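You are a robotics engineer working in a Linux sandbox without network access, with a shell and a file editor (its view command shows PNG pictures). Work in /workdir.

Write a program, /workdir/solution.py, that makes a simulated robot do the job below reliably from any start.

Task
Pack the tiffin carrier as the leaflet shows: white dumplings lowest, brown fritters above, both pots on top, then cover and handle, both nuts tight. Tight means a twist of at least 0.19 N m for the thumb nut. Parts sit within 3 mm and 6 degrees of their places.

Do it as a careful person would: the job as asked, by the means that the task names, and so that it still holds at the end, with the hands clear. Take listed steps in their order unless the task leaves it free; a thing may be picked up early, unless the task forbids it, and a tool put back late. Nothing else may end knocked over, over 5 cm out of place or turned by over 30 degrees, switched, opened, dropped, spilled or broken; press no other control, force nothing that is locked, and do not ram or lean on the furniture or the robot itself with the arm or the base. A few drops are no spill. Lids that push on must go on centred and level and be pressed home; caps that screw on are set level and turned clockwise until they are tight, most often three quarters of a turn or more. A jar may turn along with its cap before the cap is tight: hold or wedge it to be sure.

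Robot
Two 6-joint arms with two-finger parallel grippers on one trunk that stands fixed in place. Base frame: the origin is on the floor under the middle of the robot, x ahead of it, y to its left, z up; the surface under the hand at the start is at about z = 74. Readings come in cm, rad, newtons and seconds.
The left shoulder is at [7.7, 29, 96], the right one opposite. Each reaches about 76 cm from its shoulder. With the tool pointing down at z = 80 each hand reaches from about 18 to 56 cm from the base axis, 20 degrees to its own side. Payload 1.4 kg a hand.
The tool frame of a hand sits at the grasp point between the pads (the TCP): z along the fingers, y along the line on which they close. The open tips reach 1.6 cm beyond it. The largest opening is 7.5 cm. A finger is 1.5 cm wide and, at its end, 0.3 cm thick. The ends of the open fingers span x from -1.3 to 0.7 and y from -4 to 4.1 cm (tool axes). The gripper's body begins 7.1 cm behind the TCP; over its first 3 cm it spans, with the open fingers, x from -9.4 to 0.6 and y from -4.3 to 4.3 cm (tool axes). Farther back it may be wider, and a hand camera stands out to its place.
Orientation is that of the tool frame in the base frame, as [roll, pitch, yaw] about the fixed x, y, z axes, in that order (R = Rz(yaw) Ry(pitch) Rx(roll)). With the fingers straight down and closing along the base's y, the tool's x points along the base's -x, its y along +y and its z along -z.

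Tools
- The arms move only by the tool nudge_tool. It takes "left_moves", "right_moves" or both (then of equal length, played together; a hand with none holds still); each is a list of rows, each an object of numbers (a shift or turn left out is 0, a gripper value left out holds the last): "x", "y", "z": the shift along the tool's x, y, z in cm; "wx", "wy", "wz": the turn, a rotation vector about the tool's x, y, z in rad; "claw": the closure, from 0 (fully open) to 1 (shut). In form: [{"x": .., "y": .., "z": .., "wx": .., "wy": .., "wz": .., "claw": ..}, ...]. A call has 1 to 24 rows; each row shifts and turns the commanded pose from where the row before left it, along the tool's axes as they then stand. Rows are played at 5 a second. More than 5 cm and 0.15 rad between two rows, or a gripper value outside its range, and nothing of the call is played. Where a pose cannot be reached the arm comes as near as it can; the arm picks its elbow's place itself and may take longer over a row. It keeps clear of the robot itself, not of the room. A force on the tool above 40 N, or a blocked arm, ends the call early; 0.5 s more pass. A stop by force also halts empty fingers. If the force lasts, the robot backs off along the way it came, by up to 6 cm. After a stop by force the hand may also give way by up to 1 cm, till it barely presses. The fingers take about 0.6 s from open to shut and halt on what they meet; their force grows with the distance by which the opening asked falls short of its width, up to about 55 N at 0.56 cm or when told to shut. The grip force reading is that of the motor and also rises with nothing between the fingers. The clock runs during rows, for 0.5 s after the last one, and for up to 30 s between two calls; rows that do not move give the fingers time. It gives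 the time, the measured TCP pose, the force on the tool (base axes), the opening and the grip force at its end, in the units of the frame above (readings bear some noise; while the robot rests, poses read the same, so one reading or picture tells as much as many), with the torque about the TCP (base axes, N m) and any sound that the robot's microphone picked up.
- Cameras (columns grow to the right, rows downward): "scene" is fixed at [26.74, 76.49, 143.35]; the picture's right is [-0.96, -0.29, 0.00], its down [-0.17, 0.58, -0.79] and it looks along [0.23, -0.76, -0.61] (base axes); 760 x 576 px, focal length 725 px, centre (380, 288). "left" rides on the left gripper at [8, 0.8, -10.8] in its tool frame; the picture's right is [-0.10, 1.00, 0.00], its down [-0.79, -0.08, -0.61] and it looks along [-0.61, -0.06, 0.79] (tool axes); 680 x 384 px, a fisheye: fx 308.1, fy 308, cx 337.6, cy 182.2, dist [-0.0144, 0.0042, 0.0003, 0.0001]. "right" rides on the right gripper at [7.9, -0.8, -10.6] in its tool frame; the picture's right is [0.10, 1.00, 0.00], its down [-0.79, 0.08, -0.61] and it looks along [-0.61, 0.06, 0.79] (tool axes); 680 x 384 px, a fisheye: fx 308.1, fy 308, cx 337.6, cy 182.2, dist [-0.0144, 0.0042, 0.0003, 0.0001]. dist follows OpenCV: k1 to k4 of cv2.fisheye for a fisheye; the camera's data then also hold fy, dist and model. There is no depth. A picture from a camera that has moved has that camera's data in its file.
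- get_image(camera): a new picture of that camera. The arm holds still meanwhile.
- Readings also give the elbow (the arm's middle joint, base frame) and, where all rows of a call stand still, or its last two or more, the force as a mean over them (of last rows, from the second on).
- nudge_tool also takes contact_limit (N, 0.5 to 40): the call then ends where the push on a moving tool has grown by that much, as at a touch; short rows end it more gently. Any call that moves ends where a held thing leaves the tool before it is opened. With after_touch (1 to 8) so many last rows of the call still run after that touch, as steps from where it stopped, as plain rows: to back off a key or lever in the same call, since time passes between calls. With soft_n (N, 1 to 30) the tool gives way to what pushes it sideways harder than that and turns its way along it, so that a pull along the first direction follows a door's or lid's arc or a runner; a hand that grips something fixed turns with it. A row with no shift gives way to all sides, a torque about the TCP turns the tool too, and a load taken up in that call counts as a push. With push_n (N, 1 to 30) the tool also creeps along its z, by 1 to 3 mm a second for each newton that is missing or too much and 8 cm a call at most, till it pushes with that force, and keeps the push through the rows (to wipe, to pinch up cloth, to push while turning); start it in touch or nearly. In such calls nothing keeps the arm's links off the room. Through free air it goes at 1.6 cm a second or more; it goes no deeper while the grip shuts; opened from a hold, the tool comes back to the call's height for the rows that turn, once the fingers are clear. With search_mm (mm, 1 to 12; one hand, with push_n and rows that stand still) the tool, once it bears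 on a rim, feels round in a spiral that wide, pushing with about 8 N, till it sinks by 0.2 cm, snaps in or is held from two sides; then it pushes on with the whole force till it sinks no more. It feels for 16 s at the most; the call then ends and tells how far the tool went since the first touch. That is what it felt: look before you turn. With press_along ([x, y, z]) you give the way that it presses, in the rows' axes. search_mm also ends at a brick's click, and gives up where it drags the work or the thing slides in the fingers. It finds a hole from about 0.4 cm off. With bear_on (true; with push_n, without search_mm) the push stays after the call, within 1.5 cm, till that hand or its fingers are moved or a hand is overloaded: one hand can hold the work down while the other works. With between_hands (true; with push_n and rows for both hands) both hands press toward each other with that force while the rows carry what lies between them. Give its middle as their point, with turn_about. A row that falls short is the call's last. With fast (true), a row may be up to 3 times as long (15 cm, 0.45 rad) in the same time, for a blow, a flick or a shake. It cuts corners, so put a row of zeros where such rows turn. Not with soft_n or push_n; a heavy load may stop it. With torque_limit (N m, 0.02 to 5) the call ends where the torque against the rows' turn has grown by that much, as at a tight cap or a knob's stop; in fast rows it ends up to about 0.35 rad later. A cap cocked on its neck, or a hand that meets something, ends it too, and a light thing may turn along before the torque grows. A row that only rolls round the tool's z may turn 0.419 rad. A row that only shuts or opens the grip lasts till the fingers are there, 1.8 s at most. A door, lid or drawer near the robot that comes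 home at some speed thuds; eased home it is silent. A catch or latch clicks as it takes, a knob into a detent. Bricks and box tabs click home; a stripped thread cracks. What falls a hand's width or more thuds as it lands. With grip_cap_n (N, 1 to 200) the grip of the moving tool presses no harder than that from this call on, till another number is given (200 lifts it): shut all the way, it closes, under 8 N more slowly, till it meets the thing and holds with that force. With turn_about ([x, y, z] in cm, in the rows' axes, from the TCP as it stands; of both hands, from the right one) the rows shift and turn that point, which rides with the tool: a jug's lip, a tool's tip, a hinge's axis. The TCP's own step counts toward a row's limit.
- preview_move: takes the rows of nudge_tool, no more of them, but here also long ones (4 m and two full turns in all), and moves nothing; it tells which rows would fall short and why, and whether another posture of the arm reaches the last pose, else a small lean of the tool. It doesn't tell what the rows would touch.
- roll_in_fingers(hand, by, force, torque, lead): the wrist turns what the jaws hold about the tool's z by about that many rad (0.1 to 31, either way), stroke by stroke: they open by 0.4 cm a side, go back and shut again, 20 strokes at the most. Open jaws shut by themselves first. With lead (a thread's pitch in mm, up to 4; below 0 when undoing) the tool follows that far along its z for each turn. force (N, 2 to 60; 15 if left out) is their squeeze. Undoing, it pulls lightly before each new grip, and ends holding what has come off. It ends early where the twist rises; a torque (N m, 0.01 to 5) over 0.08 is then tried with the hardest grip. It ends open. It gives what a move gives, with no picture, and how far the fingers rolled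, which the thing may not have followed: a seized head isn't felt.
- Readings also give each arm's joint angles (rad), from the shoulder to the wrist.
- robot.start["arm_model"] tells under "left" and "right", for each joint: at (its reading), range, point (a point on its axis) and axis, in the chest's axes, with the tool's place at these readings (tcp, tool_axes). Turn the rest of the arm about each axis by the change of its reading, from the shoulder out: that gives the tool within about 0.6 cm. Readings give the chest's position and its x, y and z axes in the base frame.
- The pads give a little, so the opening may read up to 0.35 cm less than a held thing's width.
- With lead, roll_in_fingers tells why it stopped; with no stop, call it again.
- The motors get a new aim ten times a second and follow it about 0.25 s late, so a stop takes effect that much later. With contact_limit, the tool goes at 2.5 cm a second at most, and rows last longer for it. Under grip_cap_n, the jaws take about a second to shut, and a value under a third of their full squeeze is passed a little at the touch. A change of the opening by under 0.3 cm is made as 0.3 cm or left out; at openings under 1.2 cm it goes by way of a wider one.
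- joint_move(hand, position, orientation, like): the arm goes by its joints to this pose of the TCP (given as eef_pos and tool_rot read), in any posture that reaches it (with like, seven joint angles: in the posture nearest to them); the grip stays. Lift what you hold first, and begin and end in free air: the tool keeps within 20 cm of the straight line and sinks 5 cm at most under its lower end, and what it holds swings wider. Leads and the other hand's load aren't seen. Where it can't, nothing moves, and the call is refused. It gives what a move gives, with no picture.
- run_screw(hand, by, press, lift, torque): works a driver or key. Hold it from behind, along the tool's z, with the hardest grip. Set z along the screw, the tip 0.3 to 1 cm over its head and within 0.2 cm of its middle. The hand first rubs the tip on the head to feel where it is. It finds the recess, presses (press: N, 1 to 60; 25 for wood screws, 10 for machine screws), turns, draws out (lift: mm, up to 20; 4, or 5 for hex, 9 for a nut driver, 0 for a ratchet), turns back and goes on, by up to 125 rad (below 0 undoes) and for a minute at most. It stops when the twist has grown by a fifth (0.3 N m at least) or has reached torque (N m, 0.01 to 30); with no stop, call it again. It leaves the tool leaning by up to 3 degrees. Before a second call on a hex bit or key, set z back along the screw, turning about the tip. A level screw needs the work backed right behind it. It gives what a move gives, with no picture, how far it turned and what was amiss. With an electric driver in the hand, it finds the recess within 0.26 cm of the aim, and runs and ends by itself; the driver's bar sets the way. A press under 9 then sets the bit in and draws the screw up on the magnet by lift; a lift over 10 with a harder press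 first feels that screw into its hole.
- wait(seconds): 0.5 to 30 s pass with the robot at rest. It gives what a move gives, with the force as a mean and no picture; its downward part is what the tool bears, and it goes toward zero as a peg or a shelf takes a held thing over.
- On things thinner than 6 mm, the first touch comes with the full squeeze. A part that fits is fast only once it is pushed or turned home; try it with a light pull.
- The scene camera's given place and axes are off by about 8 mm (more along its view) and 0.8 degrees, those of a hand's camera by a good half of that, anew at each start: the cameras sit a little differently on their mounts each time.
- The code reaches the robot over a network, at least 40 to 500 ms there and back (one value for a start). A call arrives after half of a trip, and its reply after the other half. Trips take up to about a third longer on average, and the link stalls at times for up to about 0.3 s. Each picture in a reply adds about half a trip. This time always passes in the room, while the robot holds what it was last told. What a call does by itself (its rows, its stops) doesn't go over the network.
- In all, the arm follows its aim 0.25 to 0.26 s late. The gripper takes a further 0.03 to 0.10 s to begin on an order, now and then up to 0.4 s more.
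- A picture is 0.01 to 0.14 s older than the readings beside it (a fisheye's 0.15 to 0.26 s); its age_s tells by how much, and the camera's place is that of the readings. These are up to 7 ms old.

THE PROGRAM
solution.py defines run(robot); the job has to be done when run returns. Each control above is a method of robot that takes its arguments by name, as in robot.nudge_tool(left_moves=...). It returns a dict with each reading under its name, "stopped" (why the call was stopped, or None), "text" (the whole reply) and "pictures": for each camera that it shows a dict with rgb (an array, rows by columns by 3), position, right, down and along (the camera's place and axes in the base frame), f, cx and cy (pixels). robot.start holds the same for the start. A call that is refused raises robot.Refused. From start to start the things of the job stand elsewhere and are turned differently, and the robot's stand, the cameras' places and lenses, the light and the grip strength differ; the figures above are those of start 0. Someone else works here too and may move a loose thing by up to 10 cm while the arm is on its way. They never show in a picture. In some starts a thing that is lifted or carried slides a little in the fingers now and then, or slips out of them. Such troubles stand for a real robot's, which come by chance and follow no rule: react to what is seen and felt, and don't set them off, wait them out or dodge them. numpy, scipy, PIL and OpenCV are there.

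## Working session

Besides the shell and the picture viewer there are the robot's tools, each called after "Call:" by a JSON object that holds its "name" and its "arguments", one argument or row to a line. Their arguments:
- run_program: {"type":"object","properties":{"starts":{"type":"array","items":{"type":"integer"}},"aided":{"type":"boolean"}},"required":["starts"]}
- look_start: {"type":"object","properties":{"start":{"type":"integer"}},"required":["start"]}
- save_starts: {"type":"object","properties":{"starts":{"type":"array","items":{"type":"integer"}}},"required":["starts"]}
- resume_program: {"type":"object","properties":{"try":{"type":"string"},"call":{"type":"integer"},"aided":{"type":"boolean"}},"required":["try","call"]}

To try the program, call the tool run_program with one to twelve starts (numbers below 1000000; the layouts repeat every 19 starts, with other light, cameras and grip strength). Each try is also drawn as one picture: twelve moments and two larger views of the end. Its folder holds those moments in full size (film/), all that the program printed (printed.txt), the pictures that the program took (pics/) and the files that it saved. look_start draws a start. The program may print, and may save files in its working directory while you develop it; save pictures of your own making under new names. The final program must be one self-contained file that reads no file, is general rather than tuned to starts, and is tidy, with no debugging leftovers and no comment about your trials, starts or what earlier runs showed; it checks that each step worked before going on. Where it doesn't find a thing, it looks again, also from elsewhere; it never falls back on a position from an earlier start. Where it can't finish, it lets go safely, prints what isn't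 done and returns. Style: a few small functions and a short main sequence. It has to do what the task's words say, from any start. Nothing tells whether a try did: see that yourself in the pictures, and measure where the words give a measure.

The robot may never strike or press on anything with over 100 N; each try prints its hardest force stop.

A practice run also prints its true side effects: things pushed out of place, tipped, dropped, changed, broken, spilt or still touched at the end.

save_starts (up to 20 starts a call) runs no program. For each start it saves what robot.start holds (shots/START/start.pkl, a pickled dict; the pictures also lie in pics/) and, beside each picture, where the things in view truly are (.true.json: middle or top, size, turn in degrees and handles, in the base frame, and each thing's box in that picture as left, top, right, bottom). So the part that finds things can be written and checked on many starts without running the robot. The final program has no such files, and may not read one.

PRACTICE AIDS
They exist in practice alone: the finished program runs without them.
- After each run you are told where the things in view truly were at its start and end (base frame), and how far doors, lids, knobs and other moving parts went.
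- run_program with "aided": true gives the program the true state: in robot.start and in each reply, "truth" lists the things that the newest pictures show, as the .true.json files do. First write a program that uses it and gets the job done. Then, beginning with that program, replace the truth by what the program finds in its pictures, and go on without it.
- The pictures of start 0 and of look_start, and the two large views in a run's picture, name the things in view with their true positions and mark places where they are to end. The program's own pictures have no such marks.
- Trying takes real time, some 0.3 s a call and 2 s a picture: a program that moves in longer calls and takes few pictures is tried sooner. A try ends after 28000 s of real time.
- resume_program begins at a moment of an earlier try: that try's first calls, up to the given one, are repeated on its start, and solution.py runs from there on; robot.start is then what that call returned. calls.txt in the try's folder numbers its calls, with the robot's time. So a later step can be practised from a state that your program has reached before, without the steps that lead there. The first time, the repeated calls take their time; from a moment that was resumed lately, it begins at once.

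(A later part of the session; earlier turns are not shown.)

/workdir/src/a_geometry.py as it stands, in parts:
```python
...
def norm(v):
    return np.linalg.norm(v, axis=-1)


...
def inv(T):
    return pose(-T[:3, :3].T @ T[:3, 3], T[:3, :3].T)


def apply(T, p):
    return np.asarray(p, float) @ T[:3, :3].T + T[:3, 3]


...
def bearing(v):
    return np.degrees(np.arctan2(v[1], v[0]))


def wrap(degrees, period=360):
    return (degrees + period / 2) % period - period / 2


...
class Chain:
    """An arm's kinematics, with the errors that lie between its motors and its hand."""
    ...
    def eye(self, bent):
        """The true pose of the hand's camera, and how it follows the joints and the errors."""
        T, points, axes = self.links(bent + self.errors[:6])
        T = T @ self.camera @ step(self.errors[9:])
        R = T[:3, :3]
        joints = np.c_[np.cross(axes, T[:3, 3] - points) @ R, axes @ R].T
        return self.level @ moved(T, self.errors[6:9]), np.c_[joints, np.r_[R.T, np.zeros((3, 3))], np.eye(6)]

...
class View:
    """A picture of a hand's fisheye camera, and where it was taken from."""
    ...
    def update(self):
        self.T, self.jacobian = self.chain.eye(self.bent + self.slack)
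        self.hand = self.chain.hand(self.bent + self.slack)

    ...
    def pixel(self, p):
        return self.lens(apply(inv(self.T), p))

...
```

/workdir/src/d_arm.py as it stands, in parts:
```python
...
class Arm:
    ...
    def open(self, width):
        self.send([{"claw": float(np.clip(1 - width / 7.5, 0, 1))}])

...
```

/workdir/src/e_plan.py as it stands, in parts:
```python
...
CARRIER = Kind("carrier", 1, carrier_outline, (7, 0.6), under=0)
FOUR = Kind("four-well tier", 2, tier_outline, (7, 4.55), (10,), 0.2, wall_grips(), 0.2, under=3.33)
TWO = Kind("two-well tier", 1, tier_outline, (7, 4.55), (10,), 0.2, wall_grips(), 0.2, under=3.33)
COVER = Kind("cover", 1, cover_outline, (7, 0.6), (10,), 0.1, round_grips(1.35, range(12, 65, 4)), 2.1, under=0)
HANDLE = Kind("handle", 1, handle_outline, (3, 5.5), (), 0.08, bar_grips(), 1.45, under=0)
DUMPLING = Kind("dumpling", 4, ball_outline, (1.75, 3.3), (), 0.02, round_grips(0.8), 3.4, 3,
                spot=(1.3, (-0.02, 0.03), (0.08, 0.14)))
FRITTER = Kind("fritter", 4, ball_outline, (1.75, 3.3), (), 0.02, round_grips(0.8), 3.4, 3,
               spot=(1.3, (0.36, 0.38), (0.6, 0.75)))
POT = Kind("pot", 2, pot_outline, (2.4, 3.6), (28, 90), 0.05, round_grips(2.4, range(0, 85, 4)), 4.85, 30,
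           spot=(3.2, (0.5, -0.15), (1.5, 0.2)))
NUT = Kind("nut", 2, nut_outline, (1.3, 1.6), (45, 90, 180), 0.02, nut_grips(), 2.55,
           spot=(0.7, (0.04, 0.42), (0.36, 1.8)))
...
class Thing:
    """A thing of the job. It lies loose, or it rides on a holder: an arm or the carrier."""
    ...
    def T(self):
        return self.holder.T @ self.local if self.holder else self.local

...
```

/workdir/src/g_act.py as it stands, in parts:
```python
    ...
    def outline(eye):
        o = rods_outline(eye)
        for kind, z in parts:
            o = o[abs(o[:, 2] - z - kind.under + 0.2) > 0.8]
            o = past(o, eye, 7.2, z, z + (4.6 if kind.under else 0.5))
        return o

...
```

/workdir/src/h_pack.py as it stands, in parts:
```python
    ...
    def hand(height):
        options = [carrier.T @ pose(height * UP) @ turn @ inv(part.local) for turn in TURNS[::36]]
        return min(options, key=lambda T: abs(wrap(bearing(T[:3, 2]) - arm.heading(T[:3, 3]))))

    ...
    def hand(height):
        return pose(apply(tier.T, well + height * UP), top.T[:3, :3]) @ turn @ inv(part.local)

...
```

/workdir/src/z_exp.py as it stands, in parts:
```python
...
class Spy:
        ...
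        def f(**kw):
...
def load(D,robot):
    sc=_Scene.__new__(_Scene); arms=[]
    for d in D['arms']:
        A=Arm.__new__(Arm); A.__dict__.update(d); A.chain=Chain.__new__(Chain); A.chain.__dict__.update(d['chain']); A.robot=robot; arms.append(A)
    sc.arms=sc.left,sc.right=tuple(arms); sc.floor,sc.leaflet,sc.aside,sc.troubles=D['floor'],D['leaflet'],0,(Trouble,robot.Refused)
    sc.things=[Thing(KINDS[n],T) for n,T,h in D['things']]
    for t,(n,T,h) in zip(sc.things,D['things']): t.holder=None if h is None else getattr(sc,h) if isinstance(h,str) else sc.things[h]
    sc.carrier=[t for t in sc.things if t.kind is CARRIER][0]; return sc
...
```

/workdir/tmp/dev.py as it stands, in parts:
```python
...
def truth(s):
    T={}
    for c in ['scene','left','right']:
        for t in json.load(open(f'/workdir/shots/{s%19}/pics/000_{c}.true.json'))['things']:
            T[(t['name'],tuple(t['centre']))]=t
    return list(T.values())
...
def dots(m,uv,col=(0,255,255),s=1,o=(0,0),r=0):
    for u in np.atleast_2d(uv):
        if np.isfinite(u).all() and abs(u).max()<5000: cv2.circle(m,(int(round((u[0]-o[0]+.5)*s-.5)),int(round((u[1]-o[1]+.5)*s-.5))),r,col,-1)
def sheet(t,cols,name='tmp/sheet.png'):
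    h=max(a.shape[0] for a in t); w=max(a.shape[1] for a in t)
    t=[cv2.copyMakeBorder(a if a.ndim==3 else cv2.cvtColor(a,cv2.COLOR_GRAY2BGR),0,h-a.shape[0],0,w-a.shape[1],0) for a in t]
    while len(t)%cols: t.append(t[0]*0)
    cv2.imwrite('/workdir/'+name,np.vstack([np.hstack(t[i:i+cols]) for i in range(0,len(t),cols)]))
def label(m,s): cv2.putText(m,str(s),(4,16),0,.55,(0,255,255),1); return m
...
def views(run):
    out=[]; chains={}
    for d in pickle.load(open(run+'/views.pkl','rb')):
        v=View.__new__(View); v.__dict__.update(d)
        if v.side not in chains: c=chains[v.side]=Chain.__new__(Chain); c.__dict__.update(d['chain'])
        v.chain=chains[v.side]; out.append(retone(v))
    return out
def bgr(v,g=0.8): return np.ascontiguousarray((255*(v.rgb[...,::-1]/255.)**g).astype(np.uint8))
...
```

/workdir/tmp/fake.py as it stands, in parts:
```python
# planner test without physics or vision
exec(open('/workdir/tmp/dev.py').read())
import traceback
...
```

```bash
cd /workdir && for s in 15 17; do sed -n '/==== step 1/,/^Trouble/p' runs/043_start$s/out.txt | sed -n '3,$p' | cut -c1-250 | sed 's/np.int64//g'; done
```

```text
snap 109 209.6 study_rods r [47.8 -9.8 93.6] 7.5
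   rods by [-0.03 -0.01 -0.   -0.    0.01  0.21] 0.92 112
   seated? four-well tier [-0.07 -0.02 -0.04  0.53 -0.93  0.  ] 0.12
  bring four-well tier [34.13 31.34 75.15] left 1.4 ((58), (17)) [array([0.2, 0.5]), array([0.6, 0.3])] None
snap 115 219.8 pick l [39.  26.2 84.9] 2.6 fourer[33.7,31.4,77.5]y40t0
   refit four-well tier [34.04 31.38 75.12] by [-0.04  0.08 -0.03  0.59 -0.42 -0.71] 0.87
snap 125 232.4 check_hold l [39.4 27.4 83. ] 0.32 fourer[33.5,31.3,81.4]y41t0
   hold four-well tier 0.32 [33.87 31.42 78.99] 0.2 by [-0.08 -0.08 -0.    0.22  0.11  1.28] 0.89
snap 133 251.1 check_hold l [37.5 -8.5 94.6] 0.3 fourer[43.9,-8.6,93.0]y-102t1
   hold four-well tier 0.3 [44.3  -8.65 90.52] 1.3 by [ 0.02 -0.03 -0.09 -0.15 -1.09 -7.52] 0.84
   rods by [ 0.01 -0.   -0.    0.    0.   -0.01] 0.0 114
snap 137 257.0 check_hold l [ 47.  -12.   93.1] 0.3 fourer[53.3,-11.2,91.5]y-95t0
   hold four-well tier 0.3 [ 53.76 -11.2   89.03] 0.3 by [ 0.   -0.01  0.    0.01 -0.03 -0.57] 0.88
   rods by [-0.   -0.08  0.    0.   -0.   -0.2 ] 0.6 83
   holes [[8.34, 0.02, 0.15], [-8.46, -0.01, 0.18]] lag [ 0.1 -0.   0.7 -0.3  0.   0.1]
   holes [[8.33, -0.23, -1.08], [-8.47, -0.25, -1.02]] lag [ 0.   0.1 -0.4  0.6 -0.1  0.1]
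   holes [[8.4, -0.17, -3.37], [-8.4, -0.15, -3.39]] lag [ 0.1  0.8 -0.3  1.   0.1  0.2]
   holes [[8.34, -0.22, -5.9], [-8.46, -0.23, -5.84]] lag [-0.2  0.6  0.1  0.5 -0.1  0.2]
   holes [[8.29, -0.2, -8.28], [-8.51, -0.24, -8.21]] lag [-0.   0.6  0.1  0.4 -0.2  0.1]
   holes [[8.37, -0.24, -10.62], [-8.43, -0.27, -10.56]] lag [-0.1  0.7 -0.   0.5 -0.2  0.1]
   holes [[8.41, -0.23, -12.95], [-8.39, -0.21, -12.92]] lag [ 0.   0.7  0.   0.6 -0.   0.2]
snap 159 295.6 study_rods r [47.8 -9.8 93.6] 7.5
   rods by [-0.    0.09 -0.   -0.    0.01  0.25] 0.81 112
   seated? four-well tier [ 0.03 -0.06 -0.05  0.88 -0.98  0.3 ] 0.55
   from stack call 159
Trouble with the lowest tier: the four-well tier does not sit right.
snap 110 191.0 study_rods r [51.3 -2.2 93.6] 7.5
   rods by [ 0.01  0.06 -0.   -0.    0.    0.25] 0.93 112
   seated? four-well tier [-0.05 -0.06 -0.34  0.72  0.84 -0.21] 0.21
  bring four-well tier [37.73 39.36 75.3 ] left 1.0 ((57), (16)) [array([0.1, 0.4]), array([inf, 0.4])] None
snap 116 199.7 pick l [42.7 34.3 84.8] 2.62 fourer[38.7,39.5,77.5]y44t0
   refit four-well tier [37.72 39.47 75.21] by [ 0.07  0.08 -0.09  0.48 -0.75 -0.48] 0.87
snap 124 208.4 check_hold l [43.2 35.6 83.1] 0.19 fourer[38.5,39.3,81.4]y48t0
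   hold four-well tier 0.19 [37.48 39.3  79.07] 0.3 by [-0.23 -0.19 -0.06 -0.06 -0.05 -2.93] 0.78
snap 133 227.1 check_hold l [41.  -4.5 94.6] 0.19 fourer[48.4,-2.3,93.0]y-80t1
   hold four-well tier 0.19 [47.47 -2.27 90.58] 0.6 by [ 0.    0.01  0.    0.06 -0.07 -1.21] 0.77
   rods by [ 0.01 -0.   -0.   -0.   -0.   -0.01] 0.0 113
snap 139 234.1 check_hold l [51.  -4.  92.5] 0.19 fourer[58.2,-1.7,90.8]y-79t0
   hold four-well tier 0.19 [57.32 -1.62 88.34] 0.5 by [-0.01  0.    0.    0.02  0.02  1.24] 0.8
   rods by [-0.04 -0.04 -0.   -0.   -0.01 -0.15] 1.0 76
   holes [[8.31, -0.07, 0.27], [-8.49, -0.1, 0.31]] lag [-0.3  0.6 -0.5  0.8 -0.1  0. ]
   holes [[8.33, -0.0, -0.26], [-8.47, -0.01, -0.27]] lag [-0.1  0.9 -0.5  0.9 -0.1  0.1]
   holes [[8.33, -0.0, -0.26], [-8.47, -0.01, -0.27]] lag [-0.1  0.9 -0.5  0.9 -0.1  0.1]
   holes [[8.33, 0.03, -0.31], [-8.47, 0.03, -0.33]] lag [-0.2  1.   0.7  0.7  0.1  0.3]
   holes [[8.33, 0.03, -0.31], [-8.47, 0.03, -0.33]] lag [-0.2  1.   0.7  0.7  0.1  0.3]
   holes [[8.29, 0.5, -0.27], [-8.51, 0.45, -0.34]] lag [-0.1  1.2 -0.   2.1 -0.4  0.6]
   holes [[8.29, 0.5, -0.27], [-8.51, 0.45, -0.34]] lag [-0.1  1.2 -0.   2.1 -0.4  0.6]
   holes [[8.17, 0.43, -0.31], [-8.63, 0.44, -0.33]] lag [ 0.1  1.   0.3  1.5 -0.2  0.9]
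snap 156 264.5 check_hold l [51.  -4.  92.7] 0.17 fourer[58.3,-1.8,91.0]y-80t0
   hold four-well tier 0.17 [57.39 -1.82 88.64] 0.2 by [-0.02 -0.01  0.01 -0.12  0.28 -1.63] 0.8
   rods by [ 0.03 -0.09 -0.    0.   -0.    0.03] 1.0 77
   holes [[8.39, -0.05, 0.04], [-8.41, -0.1, 0.07]] lag [ 0.2 -0.4  0.2  0.3  0.2  0.3]
   holes [[8.41, 0.0, -0.18], [-8.39, -0.08, -0.22]] lag [-0.  -0.   0.2  0.8  0.1  0.1]
   holes [[8.41, 0.0, -0.18], [-8.39, -0.08, -0.22]] lag [-0.  -0.   0.2  0.8  0.1  0.1]
   holes [[8.47, -0.25, -0.22], [-8.33, -0.22, -0.19]] lag [-0.   0.5  0.5  0.8  0.   0.6]
   holes [[8.47, -0.25, -0.22], [-8.33, -0.22, -0.19]] lag [-0.   0.5  0.5  0.8  0.   0.6]
   holes [[8.67, -0.43, -0.29], [-8.13, -0.26, -0.39]] lag [ 0.1  0.7 -0.2  1.4  0.6  0.8]
   holes [[8.67, -0.43, -0.29], [-8.13, -0.26, -0.39]] lag [ 0.1  0.7 -0.2  1.4  0.6  0.8]
   holes [[8.82, -0.34, -0.3], [-7.98, -0.15, -0.46]] lag [0.1 0.4 0.3 1.4 0.8 0.7]
snap 166 287.6 check_hold l [50.8 -4.  92.6] 0.17 fourer[58.0,-1.7,91.0]y-79t0
   hold four-well tier 0.17 [57.14 -1.65 88.54] 0.3 by [ 0.01  0.01 -0.    0.07 -0.1  -0.2 ] 0.8
   rods by [-0.06  0.01 -0.   -0.   -0.    0.16] 0.96 78
   holes [[8.56, 0.07, 0.77], [-8.24, 0.08, 0.71]] lag [ 0.   0.3  0.3  0.3 -0.1 -0. ]
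   holes [[8.48, 0.06, -0.3], [-8.32, 0.08, -0.32]] lag [ 0.   0.5  0.3  0.8 -0.2  0.2]
   holes [[8.48, 0.06, -0.3], [-8.32, 0.08, -0.32]] lag [ 0.   0.5  0.3  0.8 -0.2  0.2]
   holes [[8.48, -0.0, -1.3], [-8.32, -0.0, -1.21]] lag [-0.1  0.   0.8  1.2 -0.2  0.2]
   holes [[8.32, 0.48, -1.9], [-8.48, 0.35, -1.91]] lag [-0.   1.6  0.9  0.4 -1.1  0.4]
   holes [[8.32, 0.48, -1.9], [-8.48, 0.35, -1.91]] lag [-0.   1.6  0.9  0.4 -1.1  0.4]
   holes [[8.23, -0.32, -3.0], [-8.57, -0.25, -2.8]] lag [ 0.1  0.2 -0.1  0.6 -0.1  0.6]
   holes [[8.2, -0.2, -5.8], [-8.6, -0.24, -5.71]] lag [-0.1  0.9 -0.2  0.6 -0.2  0.2]
   holes [[8.18, -0.24, -8.17], [-8.62, -0.25, -8.08]] lag [ 0.1  0.8 -0.1  0.4 -0.1  0.3]
   holes [[8.07, -0.22, -10.7], [-8.73, -0.29, -10.55]] lag [-0.1  0.7 -0.   0.2 -0.3  0.2]
   holes [[8.1, -0.12, -12.98], [-8.7, -0.21, -12.86]] lag [ 0.   0.8 -0.1  0.4 -0.3  0.1]
snap 191 333.9 study_rods r [51.2 -2.2 93.7] 7.5
   rods by [ 0.1   0.06  0.   -0.    0.01  0.21] 0.9 112
   seated? four-well tier [-0.36 -0.11 -0.13  0.18  0.86 -0.43] 0.49
   from stack call 191
Trouble with the lowest tier: the four-well tier does not sit right.
```

```bash
cd /workdir && cat >> tmp/dev.py <<'EOF'
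KINDS={k.name:k for k in (CARRIER,FOUR,TWO,COVER,HANDLE,DUMPLING,FRITTER,POT,NUT)}
_REC={}
def records(run):
    if run not in _REC:
        R=_REC[run]={}; f=open(f'/workdir/runs/{run}/views.pkl','rb')
        while True:
            try: d=pickle.load(f); R[d['n']]=d
            except EOFError: break
    return _REC[run]
def view(run,n):
    d=records(run)[n]; c=Chain.__new__(Chain); c.__dict__.update(d['chain']); p=f"/workdir/runs/{run}/pics/{n:03d}_{d['side']}"
    pic=json.load(open(p+'.json')); pic['rgb']=np.ascontiguousarray(cv2.imread(p+'.png')[...,::-1])
    v=View(pic,c,d['bent'],d['opening']); v.n,v.tag,v.side,v.truth=n,d['tag'],d['side'],d['truth']; v.things=[Thing(KINDS[k],T) for k,T in d['things']]; return v
def overlay(v,things=None,s=1,near=16):
    m=cv2.resize(bgr(v),None,fx=s,fy=s,interpolation=cv2.INTER_CUBIC)
    for t in (v.things if things is None else things):
        if things is not None or norm(t.T[:2,3]-v.hand[:2,3])<near:
            o=t.kind.outline(apply(inv(t.T),v.T[:3,3])); dots(m,v.pixel(apply(t.T,o[:,:3])),s=s,r=int(s>1))
    return label(np.ascontiguousarray(m[::-1,::-1]),f'{v.n} {v.tag} {v.side}')
def ck(run,k): return pickle.load(open(f'/workdir/runs/{run}/ck{k}.pkl','rb'))
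EOF
cat > tmp/vs.py <<'EOF'
exec(open('/workdir/tmp/dev.py').read())
t=[]
for a in sys.argv[1:]:
    if ':' in a:
        run,ns=a.split(':'); run=run.replace('_','_start')
        t+=[overlay(view(run,int(n.rstrip('p'))),[] if n.endswith('p') else None) for n in ns.split(',')]
sheet(t,2)
EOF
python3 tmp/vs.py 043_15:115,125,133,137 043_17:124,139
```

```text
Traceback (most recent call last):
  File "/workdir/tmp/vs.py", line 6, in <module>
    t+=[overlay(view(run,int(n.rstrip('p'))),[] if n.endswith('p') else None) for n in ns.split(',')]
                ~~~~^^^^^^^^^^^^^^^^^^^^^^^^
  File "<string>", line 82, in view
FileNotFoundError: [Errno 2] No such file or directory: '/workdir/runs/043_start15/pics/115_left.json'
```

```bash
cd /workdir && ls runs/043_start15/pics | grep png | tr '\n' ' '; grep -c get_image runs/043_start15/calls.txt; grep get_image runs/043_start15/calls.txt | sed -n 27,36p; grep -c . runs/043_start15/calls.txt; grep -c REFUSED runs/043_start*/out.txt
```

```text
000_left.png 000_right.png 000_scene.png 009_right.png 013_right.png 018_right.png 023_right.png 028_right.png 033_right.png 036_right.png 041_right.png 045_right.png 049_right.png 054_right.png 058_right.png 062_right.png 067_right.png 077_left.png 081_left.png 084_left.png 088_left.png 092_left.png 095_left.png 100_left.png 104_left.png 107_left.png 111_left.png 114_left.png 118_left.png 123_left.png 126_left.png 135_right.png 142_left.png 153_left.png 162_left.png 166_left.png 191_right.png 205_right.png 209_right.png 213_right.png 217_right.png 220_right.png 223_right.png 231_left.png 236_left.png 240_left.png 243_left.png 247_left.png 252_left.png 259_right.png 265_left.png 279_left.png 288_left.png 293_left.png 326_right.png 341_right.png 344_right.png 348_right.png 351_right.png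 354_right.png 358_right.png 366_left.png 369_left.png 373_left.png 378_left.png 383_left.png 386_left.png 394_right.png 407_right.png 410_right.png 413_right.png 417_right.png 421_right.png 424_right.png 431_left.png 434_left.png 438_left.png 443_left.png 447_left.png 451_left.png 458_right.png 471_right.png 475_right.png 479_right.png 483_right.png 488_right.png 492_right.png 499_left.png 502_left.png 505_left.png 508_left.png 511_left.png 515_left.png 521_right.png 535_right.png 538_right.png 542_right.png 546_right.png 550_right.png 554_right.png 561_left.png 566_left.png 569_left.png 572_left.png 576_left.png 580_left.png 586_right.png 600_right.png 603_right.png 606_right.png 609_right.png 612_right.png 615_right.png 623_left.png 626_left.png 629_left.png 632_left.png 636_left.png 640_left.png 646_right.png 660_right.png 663_right.png 667_right.png 671_right.png 675_right.png 679_right.png 687_left.png 691_left.png 695_left.png 699_left.png 702_left.png 705_left.png 711_right.png 130
99 172.6 s get_image
102 177.9 s get_image
109 210.0 s get_image
115 220.2 s get_image
125 232.9 s get_image
133 251.6 s get_image
137 257.5 s get_image
159 296.0 s get_image
172 315.4 s get_image
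176 322.7 s get_image
665
runs/043_start1/out.txt:0
runs/043_start10/out.txt:0
runs/043_start11/out.txt:0
runs/043_start13/out.txt:0
runs/043_start15/out.txt:0
runs/043_start16/out.txt:0
runs/043_start17/out.txt:0
runs/043_start4/out.txt:0
runs/043_start5/out.txt:0
runs/043_start7/out.txt:0
runs/043_start8/out.txt:0
runs/043_start9/out.txt:0
```

```bash
cd /workdir && python3 - <<'EOF'
p='tmp/dev.py'; s=open(p).read()
s=s.replace('''p=f"/workdir/runs/{run}/pics/{n:03d}_{d['side']}"''','''P=sorted([f[:-4] for f in glob.glob(f'/workdir/runs/{run}/pics/*.png') if '/000_' not in f],key=lambda f:int(f.split('/')[-1].split('_')[0])); N=sorted(records(run)); p=P[N.index(n)-len(N)]; assert p.endswith(d['side'])''')
open(p,'w').write(s)
EOF
python3 tmp/vs.py 043_15:115,125,133,137 043_17:124,139
```

```text
(no output)
```

View /workdir/tmp/sheet.png

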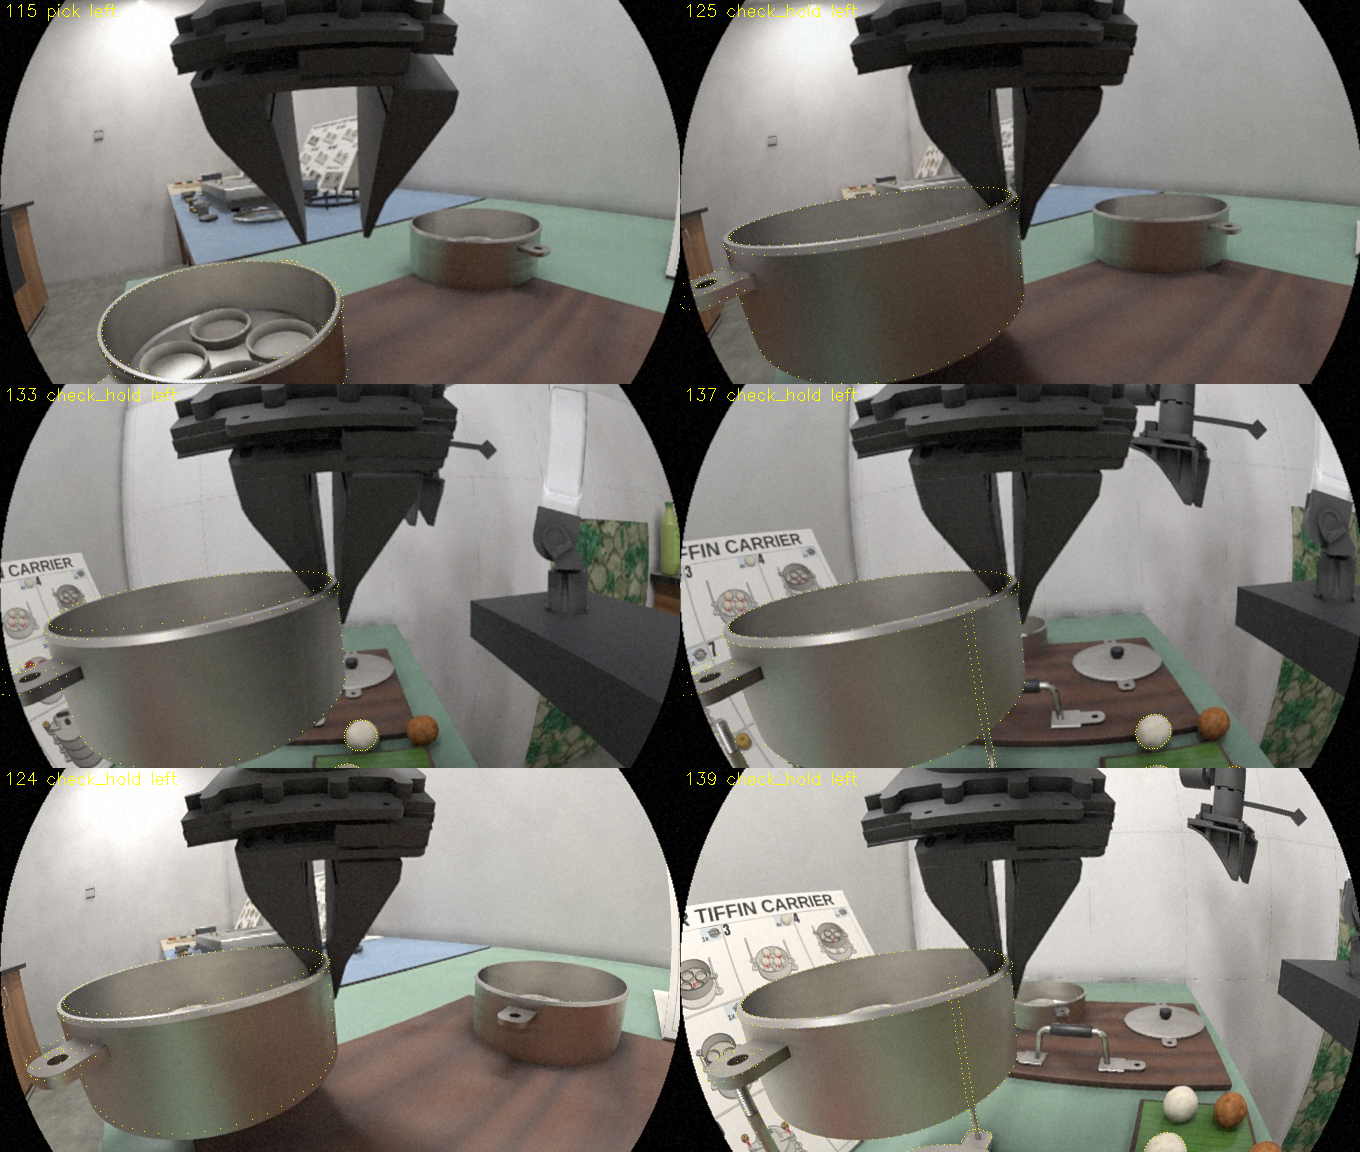

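```bash
cd /workdir && cat > tmp/t48.py <<'EOF'
exec(open('/workdir/tmp/dev.py').read())
for s in (1,7,9,10,15,17,5,8,11,13,16):
    run=f'043_start{s}'; R=records(run); N=sorted(R); D=ck(run,1); C=[T for n,T,h in D['things'] if n=='carrier'][0]
    tc=[t for t in truth(s) if t['name'].startswith('tiff')][0]; dy=wrap(bearing(C[:3,0])-tc['yaw'],180); last=None; out=[]
    for a,b in zip(N,N[1:]):
        d=R[a]
        if d['tag']!='check_hold' or d['opening']>1: continue
        c=Chain.__new__(Chain); c.__dict__.update(d['chain']); H=c.hand(d['bent']); E=c.eye(d['bent'])[0]
        tr=[t for t in d['truth'] if 'tier' in t['name'] and 'well' in t['name'] and norm(t['centre']-H[:3,3])<9]
        if not tr or R[b]['tag']!='check_hold' or R[b]['side']!=d['side']: continue
        c2=Chain.__new__(Chain); c2.__dict__.update(R[b]['chain']); H2=c2.hand(R[b]['bent'])
        T=min([T for n,T in R[b]['things'] if 'tier' in n],key=lambda T:norm(T[:3,3]-H2[:3,3])); T=H@inv(H2)@T
        e=apply(inv(T),E[:3,3]); key=(d['side'],round(wrap(bearing(e),180)/15))
        if key!=last: out.append(f"\n {s} {a} {d['side'][0]} az {wrap(bearing(e),180):.0f} h {e[2]:.1f} y {apply(inv(H),T[:3,3])[1]:.0f}:"); last=key
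        out.append(f"{wrap(bearing(T[:3,0])-dy-tr[0]['yaw'],180):.1f}")
    print(*out,end='')
EOF
python3 tmp/t48.py
```

```text
 1 128 l az 84 h 10.4 y 7: 4.8
 7 130 r az -39 h 7.0 y -7: 0.2 -0.3
 9 129 r az -32 h 6.4 y -7: 0.1 0.2 
 9 580 l az -67 h 8.5 y -7: 0.4 
 9 605 r az -71 h 9.1 y -7: 0.6 0.2 
 9 1033 r az -66 h 9.3 y -7: -5.2 -5.2 -5.0 -5.1 -5.1
 10 131 l az -58 h 10.9 y -7: -3.6 
 10 155 r az -73 h 7.0 y -7: -0.1 -0.4 
 10 403 l az -87 h 6.7 y -7: -0.6 
 10 432 r az -87 h 7.1 y -7: -0.3 0.1
 15 125 l az 45 h 6.2 y 7: -0.7 -10.2 
 15 240 l az 77 h 6.3 y 7: -0.8 -0.9
 17 124 l az 43 h 7.1 y 7: -7.0 -7.9 -6.5 -8.5 
 17 267 l az 33 h 6.2 y 7: -0.5 -0.9
 5 127 l az 5 h 10.4 y -7: -0.9 
 5 149 r az 86 h 7.2 y 7: -0.9 -1.5 
 5 330 l az 49 h 6.0 y 7: -2.0 -1.2 -1.3 -1.0 -11.4
 8 134 l az -66 h 10.2 y -7: -2.1 
 8 158 r az -77 h 6.0 y -7: 0.9 0.2
 11 133 l az 12 h 10.6 y -7: -0.1 
 11 156 r az -83 h 5.7 y 7: 0.7 
 11 163 r az -82 h 5.7 y 7: -0.5 
 11 344 l az 1 h 6.1 y -7: 0.4 
 11 370 r az -88 h 5.8 y 7: 0.3 -0.3
 13 130 l az 53 h 7.3 y 7: 0.0 -0.1
 16 132 l az 47 h 6.1 y 7: -0.5 -0.9 -0.9 -0.4 -1.0 -0.9 -0.5 -1.2 -0.9 -0.6 -0.7 
 16 741 l az 37 h 6.1 y 7: -0.4 -0.4 -0.6 
 16 850 l az 45 h 6.2 y 7: -1.1 -0.7 -0.7 -0.2 -0.6 -0.3 -0.3 -0.6 -0.9 -1.1 -0.7 -0.9 -0.3 -0.3 -0.2 -0.4 -0.7 -0.8 -0.8 -0.6 -0.7
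```

```bash
cd /workdir && for s in 7 9 10 5 8 11 13 16; do echo "## $s"; awk '/bring .*tier/{on=1} /seated\?/{if(on)print; on=0} /^Trouble/{if(on)print; on=0} on&&/rods by|hold |holes|bring/{print}' runs/043_start$s/out.txt | sed 's/np.int64//g; s/ lag.*//; s/four-well tier//; s/  */ /g' | awk '/holes/{n++; split($0,a,/[][,]+/); h=h" "a[4]; next} {if(h)print "  z:"h; h=""; print}' | awk '/hold /{printf "H%s ",$NF; next} /rods/{printf "R%s/%s ",$(NF-1),$NF; next} /z:/{printf "%s | ",substr($0,1,50); next} /bring/{printf "%s %s %s %s %s :: ",$(NF-11),$(NF-10),$(NF-9),$(NF-8),$NF; next} {print $0}' | cut -c1-300; done
```

```text
## 7
[36.11 25.3 75.15] right None :: Hfourer[36.7,25.2,81.3]y-93t1 H0.9 Hfourer[42.2,-12.4,93.3]y-92t1 H0.94 R0.02/112 Hfourer[52.0,-12.7,91.4]y-92t0 H0.9 R0.6/75   z:  0.17  -0.39  -0.39  -1.45  -3.32  -5.83  -8. | R0.88/112  seated? [ 0.06 -0.02 -0.08 0.32 0.02 -0.36] 0.87
## 9
27.29 75.1 ] right None :: Hfourer[40.8,27.3,81.5]y-89t2 H0.86 Hfourer[48.7,-11.9,93.0]y-100t1 H0.93 R0.04/110 Hfourer[58.6,-13.4,91.3]y-100t0 H0.88 R0.7/74   z:  0.26  -0.54  -0.54  -1.92  -3.45  -5.8  -8.0 | R0.88/112  seated? [ 0.04 0.06 -0.06 1.57 -0.05 -0.25] 0.86
[63.23 33.36 74.75] left 0.6 :: Hfourer[64.1,33.3,81.4]y-108t1 H0.74 
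## 10
[47.62 31.64 75.14] left 0.6 :: Hfourer[48.1,32.5,81.4]y81t2 H0.65 Hfourer[32.0,0.3,85.6]y-37t2 H0.92 Hfourer[32.0,0.3,85.7]y-37t3 H0.98 Hfourer[51.7,-8.4,93.0]y-94t1 H0.94 R0.28/128 Hfourer[61.5,-9.5,91.4]y-95t1 H0.96 R0.91/95   z:  0.32  -0.03  -0.03  -0.76  -0.76  -1.16  -3. | R0.9/112  seated? [
[68.64 32.77 75.04] left 1.0 :: Hfourer[68.6,32.6,81.1]y-89t0 H0.96 Hfourer[32.2,0.0,85.7]y160t0 H0.9 Hfourer[32.0,0.0,85.7]y159t0 H0.91 Hfourer[51.2,-10.0,93.0]y92t1 H0.88 R0.06/112 Hfourer[61.1,-9.9,91.3]y91t0 H0.86 R0.94/90   z:  0.06  -0.52  -0.52  -1.81  -3.47  -5.87  -8. | R0.92/100  seated? [
70.43 -47.8 75.12] left None :: 
## 5
[35.05 31.59 75.29] left 0.7 :: Hfourer[36.2,31.7,81.4]y-61t1 H0.8 Hfourer[36.8,0.3,85.9]y-50t1 H0.77 Hfourer[36.8,0.0,85.9]y-48t1 H0.91 Hfourer[46.9,-10.5,93.0]y-88t1 H0.88 R0.17/128 Hfourer[56.8,-10.6,91.3]y-89t0 H0.89 R0.91/116   z:  0.08  -0.28  -0.28  -0.37  -0.37  -0.8  -0.8 | R0.96/112  seate
[63. 32.93 75.07] left None :: Hfourer[63.2,33.5,81.3]y131t0 H0.92 Hfourer[46.8,-11.0,93.1]y92t0 H0.97 R0.0/93 Hfourer[56.7,-10.8,90.7]y92t0 H0.92 R0.15/57 Trouble with the middle tier: the carrier is not where it was expected.
74.9 ] left 1.3 None :: Hfourer[56.1,28.5,81.3]y154t0 H0.94 Hfourer[47.0,-11.9,93.1]y99t2 H0.9 R0.0/91 Hfourer[56.0,-10.6,90.7]y106t1 H0.89 R0.5/59   z:  0.57  -1.11  -4.49  -6.2  -8.35 | R0.84/100  seated? [-0.27 -0.17 -0.13 0.54 -0.79 -0.02] 0.53
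## 8
[43.56 29.75 75.23] left 0.8 :: Hfourer[46.0,30.2,81.5]y-99t0 H0.72 Hfourer[34.1,0.1,85.4]y142t2 H0.86 Hfourer[33.6,-0.1,85.6]y140t2 H0.91 Hfourer[56.7,-10.9,93.2]y94t1 H0.91 R0.15/128 Hfourer[66.6,-10.7,90.8]y93t0 H0.93 R0.93/97   z:  0.34  -0.23  -0.23  -0.65  -0.65  -0.92  -3. | R0.88/112  seated
## 11
29.63 75.15] left inf 0.9 :: Hfourer[47.0,29.1,81.5]y109t1 H0.77 Hfourer[39.6,-0.6,85.3]y120t1 H0.82 Hfourer[39.7,-0.9,85.4]y121t0 H0.91 Hfourer[55.3,-15.3,93.0]y91t1 H0.88 R0.37/128 Hfourer[65.2,-15.4,91.4]y92t0 H0.88 R0.99/108   z:  0.17  -0.37  -0.37  -1.44  -3.25  -5.57  -8. | R0.95/112  seated?
[69.26 30.06 75.08] left 1.0 :: Hfourer[69.0,29.5,81.4]y-180t1 H0.89 Hfourer[39.9,-0.4,85.4]y130t1 H0.82 Hfourer[39.9,-0.6,85.5]y131t1 H0.93 Hfourer[55.2,-15.4,93.0]y92t1 H0.86 R0.24/112 Hfourer[65.3,-15.5,91.2]y92t0 H0.89 R0.94/98   z:  0.18  -0.05  -0.05  -0.46  -0.46  -1.25  -3. | R0.92/100  seat
## 13
[37.58 31.48 75.25] left None :: Hfourer[37.9,31.0,81.6]y-93t2 H0.96 Hfourer[44.5,-7.7,93.1]y-90t0 H0.94 R0.32/115 Hfourer[54.5,-7.8,91.4]y-89t0 H0.93 R0.87/77   z:  0.21  -0.28  -0.28  -0.92  -3.24  -5.63  -7. | R0.9/112  seated? [-0.03 -0.01 -0.03 0.37 -0.08 -0.08] 0.87
## 16
[44.27 26.12 75.13] left None :: Hfourer[44.1,26.1,81.6]y-86t1 H0.94 Hfourer[47.5,-9.1,93.1]y-84t0 H0.93 R0.0/116 Hfourer[57.3,-8.4,91.3]y-84t0 H0.96 R0.4/81 Trouble with the lowest tier: the carrier is not where it was expected.
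[45.75 31.84 75.54] left None :: Hfourer[45.8,31.3,81.4]y3t0 H0.91 Hfourer[47.5,-9.0,93.0]y-84t0 H0.93 R0.0/115 Hfourer[57.3,-8.4,91.4]y-84t0 H0.94 R0.4/78 Trouble with the lowest tier: the carrier is not where it was expected.
31.84 75. ] left None :: Hfourer[45.7,31.3,81.5]y3t0 H0.95 Hfourer[47.3,-9.0,93.0]y-84t0 H0.93 R0.02/115 Hfourer[57.4,-8.3,91.4]y-84t0 H0.88 R0.4/78 Trouble with the lowest tier: the carrier is not where it was expected.
32.07 74.83] left 1.0 None :: Hfourer[45.4,31.5,81.2]y4t0 H0.94 Hfourer[47.6,-9.0,93.0]y-84t1 H0.92 R0.02/114 Hfourer[57.3,-8.2,90.1]y-84t1 H0.88 R0.6/71   z:  0.13  -0.16  -0.16  -1.38  -3.98  -5.62  -7. | R0.96/112  seated? [-0.07 0.1 0.01 1.69 -0.07 -0.05] 0.9
[63.75 22.95 74.94] left None :: Hchutot[60.8,8.5,77.0]y78t0 H0.91 Hfourer[47.6,-9.2,93.2]y96t1 H0.91 R0.0/89 Hfourer[57.3,-8.4,91.0]y96t0 H0.92 R0.15/56 Trouble with the middle tier: the carrier is not where it was expected.
22.9 74.9 ] left None :: Hchutot[60.8,8.5,77.0]y78t0 H0.92 Hfourer[47.6,-9.3,93.2]y96t1 H0.96 R0.0/92 Hfourer[57.4,-8.2,91.4]y96t0 H0.9 R0.15/56 Trouble with the middle tier: the carrier is not where it was expected.
[63.21 22.82 74.89] left None :: Hchutot[60.8,8.5,77.0]y78t0 H0.9 Hfourer[47.5,-9.5,93.3]y96t1 H0.92 R0.0/92 Hfourer[57.2,-8.5,91.2]y96t0 H0.93 R0.05/56 Trouble with the middle tier: the carrier is not where it was expected.
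[63.09 22.96 74.89] left None :: Hchutot[60.8,8.5,77.0]y78t0 H0.92 Hfourer[47.6,-9.1,93.2]y96t1 H0.94 R0.0/92 Hfourer[57.3,-8.3,91.3]y96t0 H0.92 R0.15/56 Trouble with the middle tier: the carrier is not where it was expected.
[63.15 21.96 74.93] left None :: Hchutot[60.8,8.5,77.0]y78t0 H0.89 Hfourer[47.5,-9.2,93.2]y96t1 H0.96 R0.0/91 Hfourer[57.2,-8.4,91.0]y96t0 H0.88 R0.05/56 Trouble with the middle tier: the carrier is not where it was expected.
[63.02 23.05 74.96] left None :: Hchutot[60.8,8.5,77.0]y78t0 H0.92 Hfourer[47.7,-9.3,93.2]y96t0 H0.92 R0.0/92 Hfourer[57.4,-8.6,91.4]y96t0 H0.94 R0.0/56 Trouble with the middle tier: the carrier is not where it was expected.
[62.88 23. 74.97] left None :: Hchutot[60.8,8.5,77.0]y78t0 H0.91 Hfourer[47.6,-9.2,93.3]y96t1 H0.96 R0.0/93 Hfourer[57.3,-8.5,91.4]y96t0 H0.94 R0.0/56 Trouble with the middle tier: the carrier is not where it was expected.
[62.75 23.04 75.22] left None :: Hchutot[60.8,8.5,77.0]y78t0 H0.89 Hfourer[47.6,-9.2,93.3]y96t1 H0.96 R0.0/92 Hfourer[57.2,-8.4,91.2]y96t0 H0.93 R0.05/56 Trouble with the middle tier: the carrier is not where it was expected.awk: cmd. line:1: (FILENAME=- FNR=16) fatal: attempt to access field -7
awk: cmd. line:1: (FILENAME=- FNR=34) fatal: attempt to access field -7
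```

```bash
cd /workdir && grep -n "snap.*check_hold" runs/043_start9/out.txt | sed -n '1,3p;/10[0-9][0-9] /p' | cut -c1-120 | head -12; python3 tmp/vs.py 043_9:129,1045 043_16:139,143 043_10:155 043_11:163 2>&1 | tail -1;  grep "snap.*check_hold" runs/043_start16/out.txt | head -3 | cut -c1-50
```

```text
39:snap 129 208.7 check_hold r [33.3 27.9 83. ] 0.21 fourer[40.8,27.3,81.5]y-89t2
41:snap 134 218.5 check_hold r [ 41.4 -10.   94.6] 0.21 fourer[48.7,-11.9,93.0]y-100t1
44:snap 140 225.3 check_hold r [ 51.3 -11.5  93. ] 0.21 fourer[58.6,-13.4,91.3]y-100t0
399:snap 1001 1460.8 check_hold r [ 54.  -15.6  88.8] 2.88 tiffer[58.4,-13.5,82.5]y-100t0 fourer[58.3,-13.5,81.7]y80t0 u
413:snap 1033 1501.3 check_hold r [ 56.5 -39.8  83.2] 0.36 two-er[60.1,-46.4,81.4]y67t1
415:snap 1039 1513.7 check_hold r [43.4 -6.6 94.9] 0.36 two-er[48.9,-11.8,93.1]y85t0
418:snap 1044 1519.5 check_hold r [53.  -8.5 93.1] 0.36 two-er[58.5,-13.7,91.3]y85t0
429:snap 1061 1549.1 check_hold r [53.  -8.3 93.3] 0.36 two-er[58.5,-13.6,91.5]y85t0
440:snap 1075 1575.1 check_hold r [53.  -8.2 93.2] 0.36 two-er[58.5,-13.4,91.3]y85t1
451:snap 1093 1605.3 check_hold r [53.1 -8.3 93.1] 0.36 two-er[58.5,-13.6,91.2]y85t0
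KeyError: 1045
snap 132 200.4 check_hold l [38.  23.9 83.2] 0.4 f
snap 140 216.6 check_hold l [ 41.4 -11.4  94.8] 0.
snap 144 221.2 check_hold l [ 51.2 -10.7  93. ] 0.
```

```bash
cd /workdir && python3 tmp/vs.py 043_9:140,1044 043_16:144,756 043_10:159 043_13:140 2>&1 | tail -1 ;  for s in 10 13; do grep "snap.*check_hold" runs/043_start$s/out.txt | head -5 | cut -c1-50; done
```

```text
KeyError: 159
snap 131 198.2 check_hold l [42.1 36.2 82.9] 0.26 
snap 138 212.6 check_hold l [37.8  3.6 87.4] 0.26 
snap 155 234.4 check_hold r [25.  -0.7 87.2] 0.33 
snap 163 248.3 check_hold r [47.1 -3.4 94.7] 0.33 
snap 168 253.7 check_hold r [57.  -4.3 93.1] 0.33 
snap 130 208.0 check_hold l [31.1 28.9 83.1] 0.31 
snap 138 224.0 check_hold l [38.2 -9.9 94.6] 0.31 
snap 143 230.4 check_hold l [ 48.3 -10.   93. ] 0.
snap 184 290.4 check_hold r [ 38.  -14.3  80.9] 2.
snap 190 300.7 check_hold r [56.4 -5.1 84.5] 2.9 t
```

```bash
cd /workdir && python3 tmp/vs.py 043_9:140,1044 043_16:144,756 043_10:168 043_13:143
```

```text
(no output)
```

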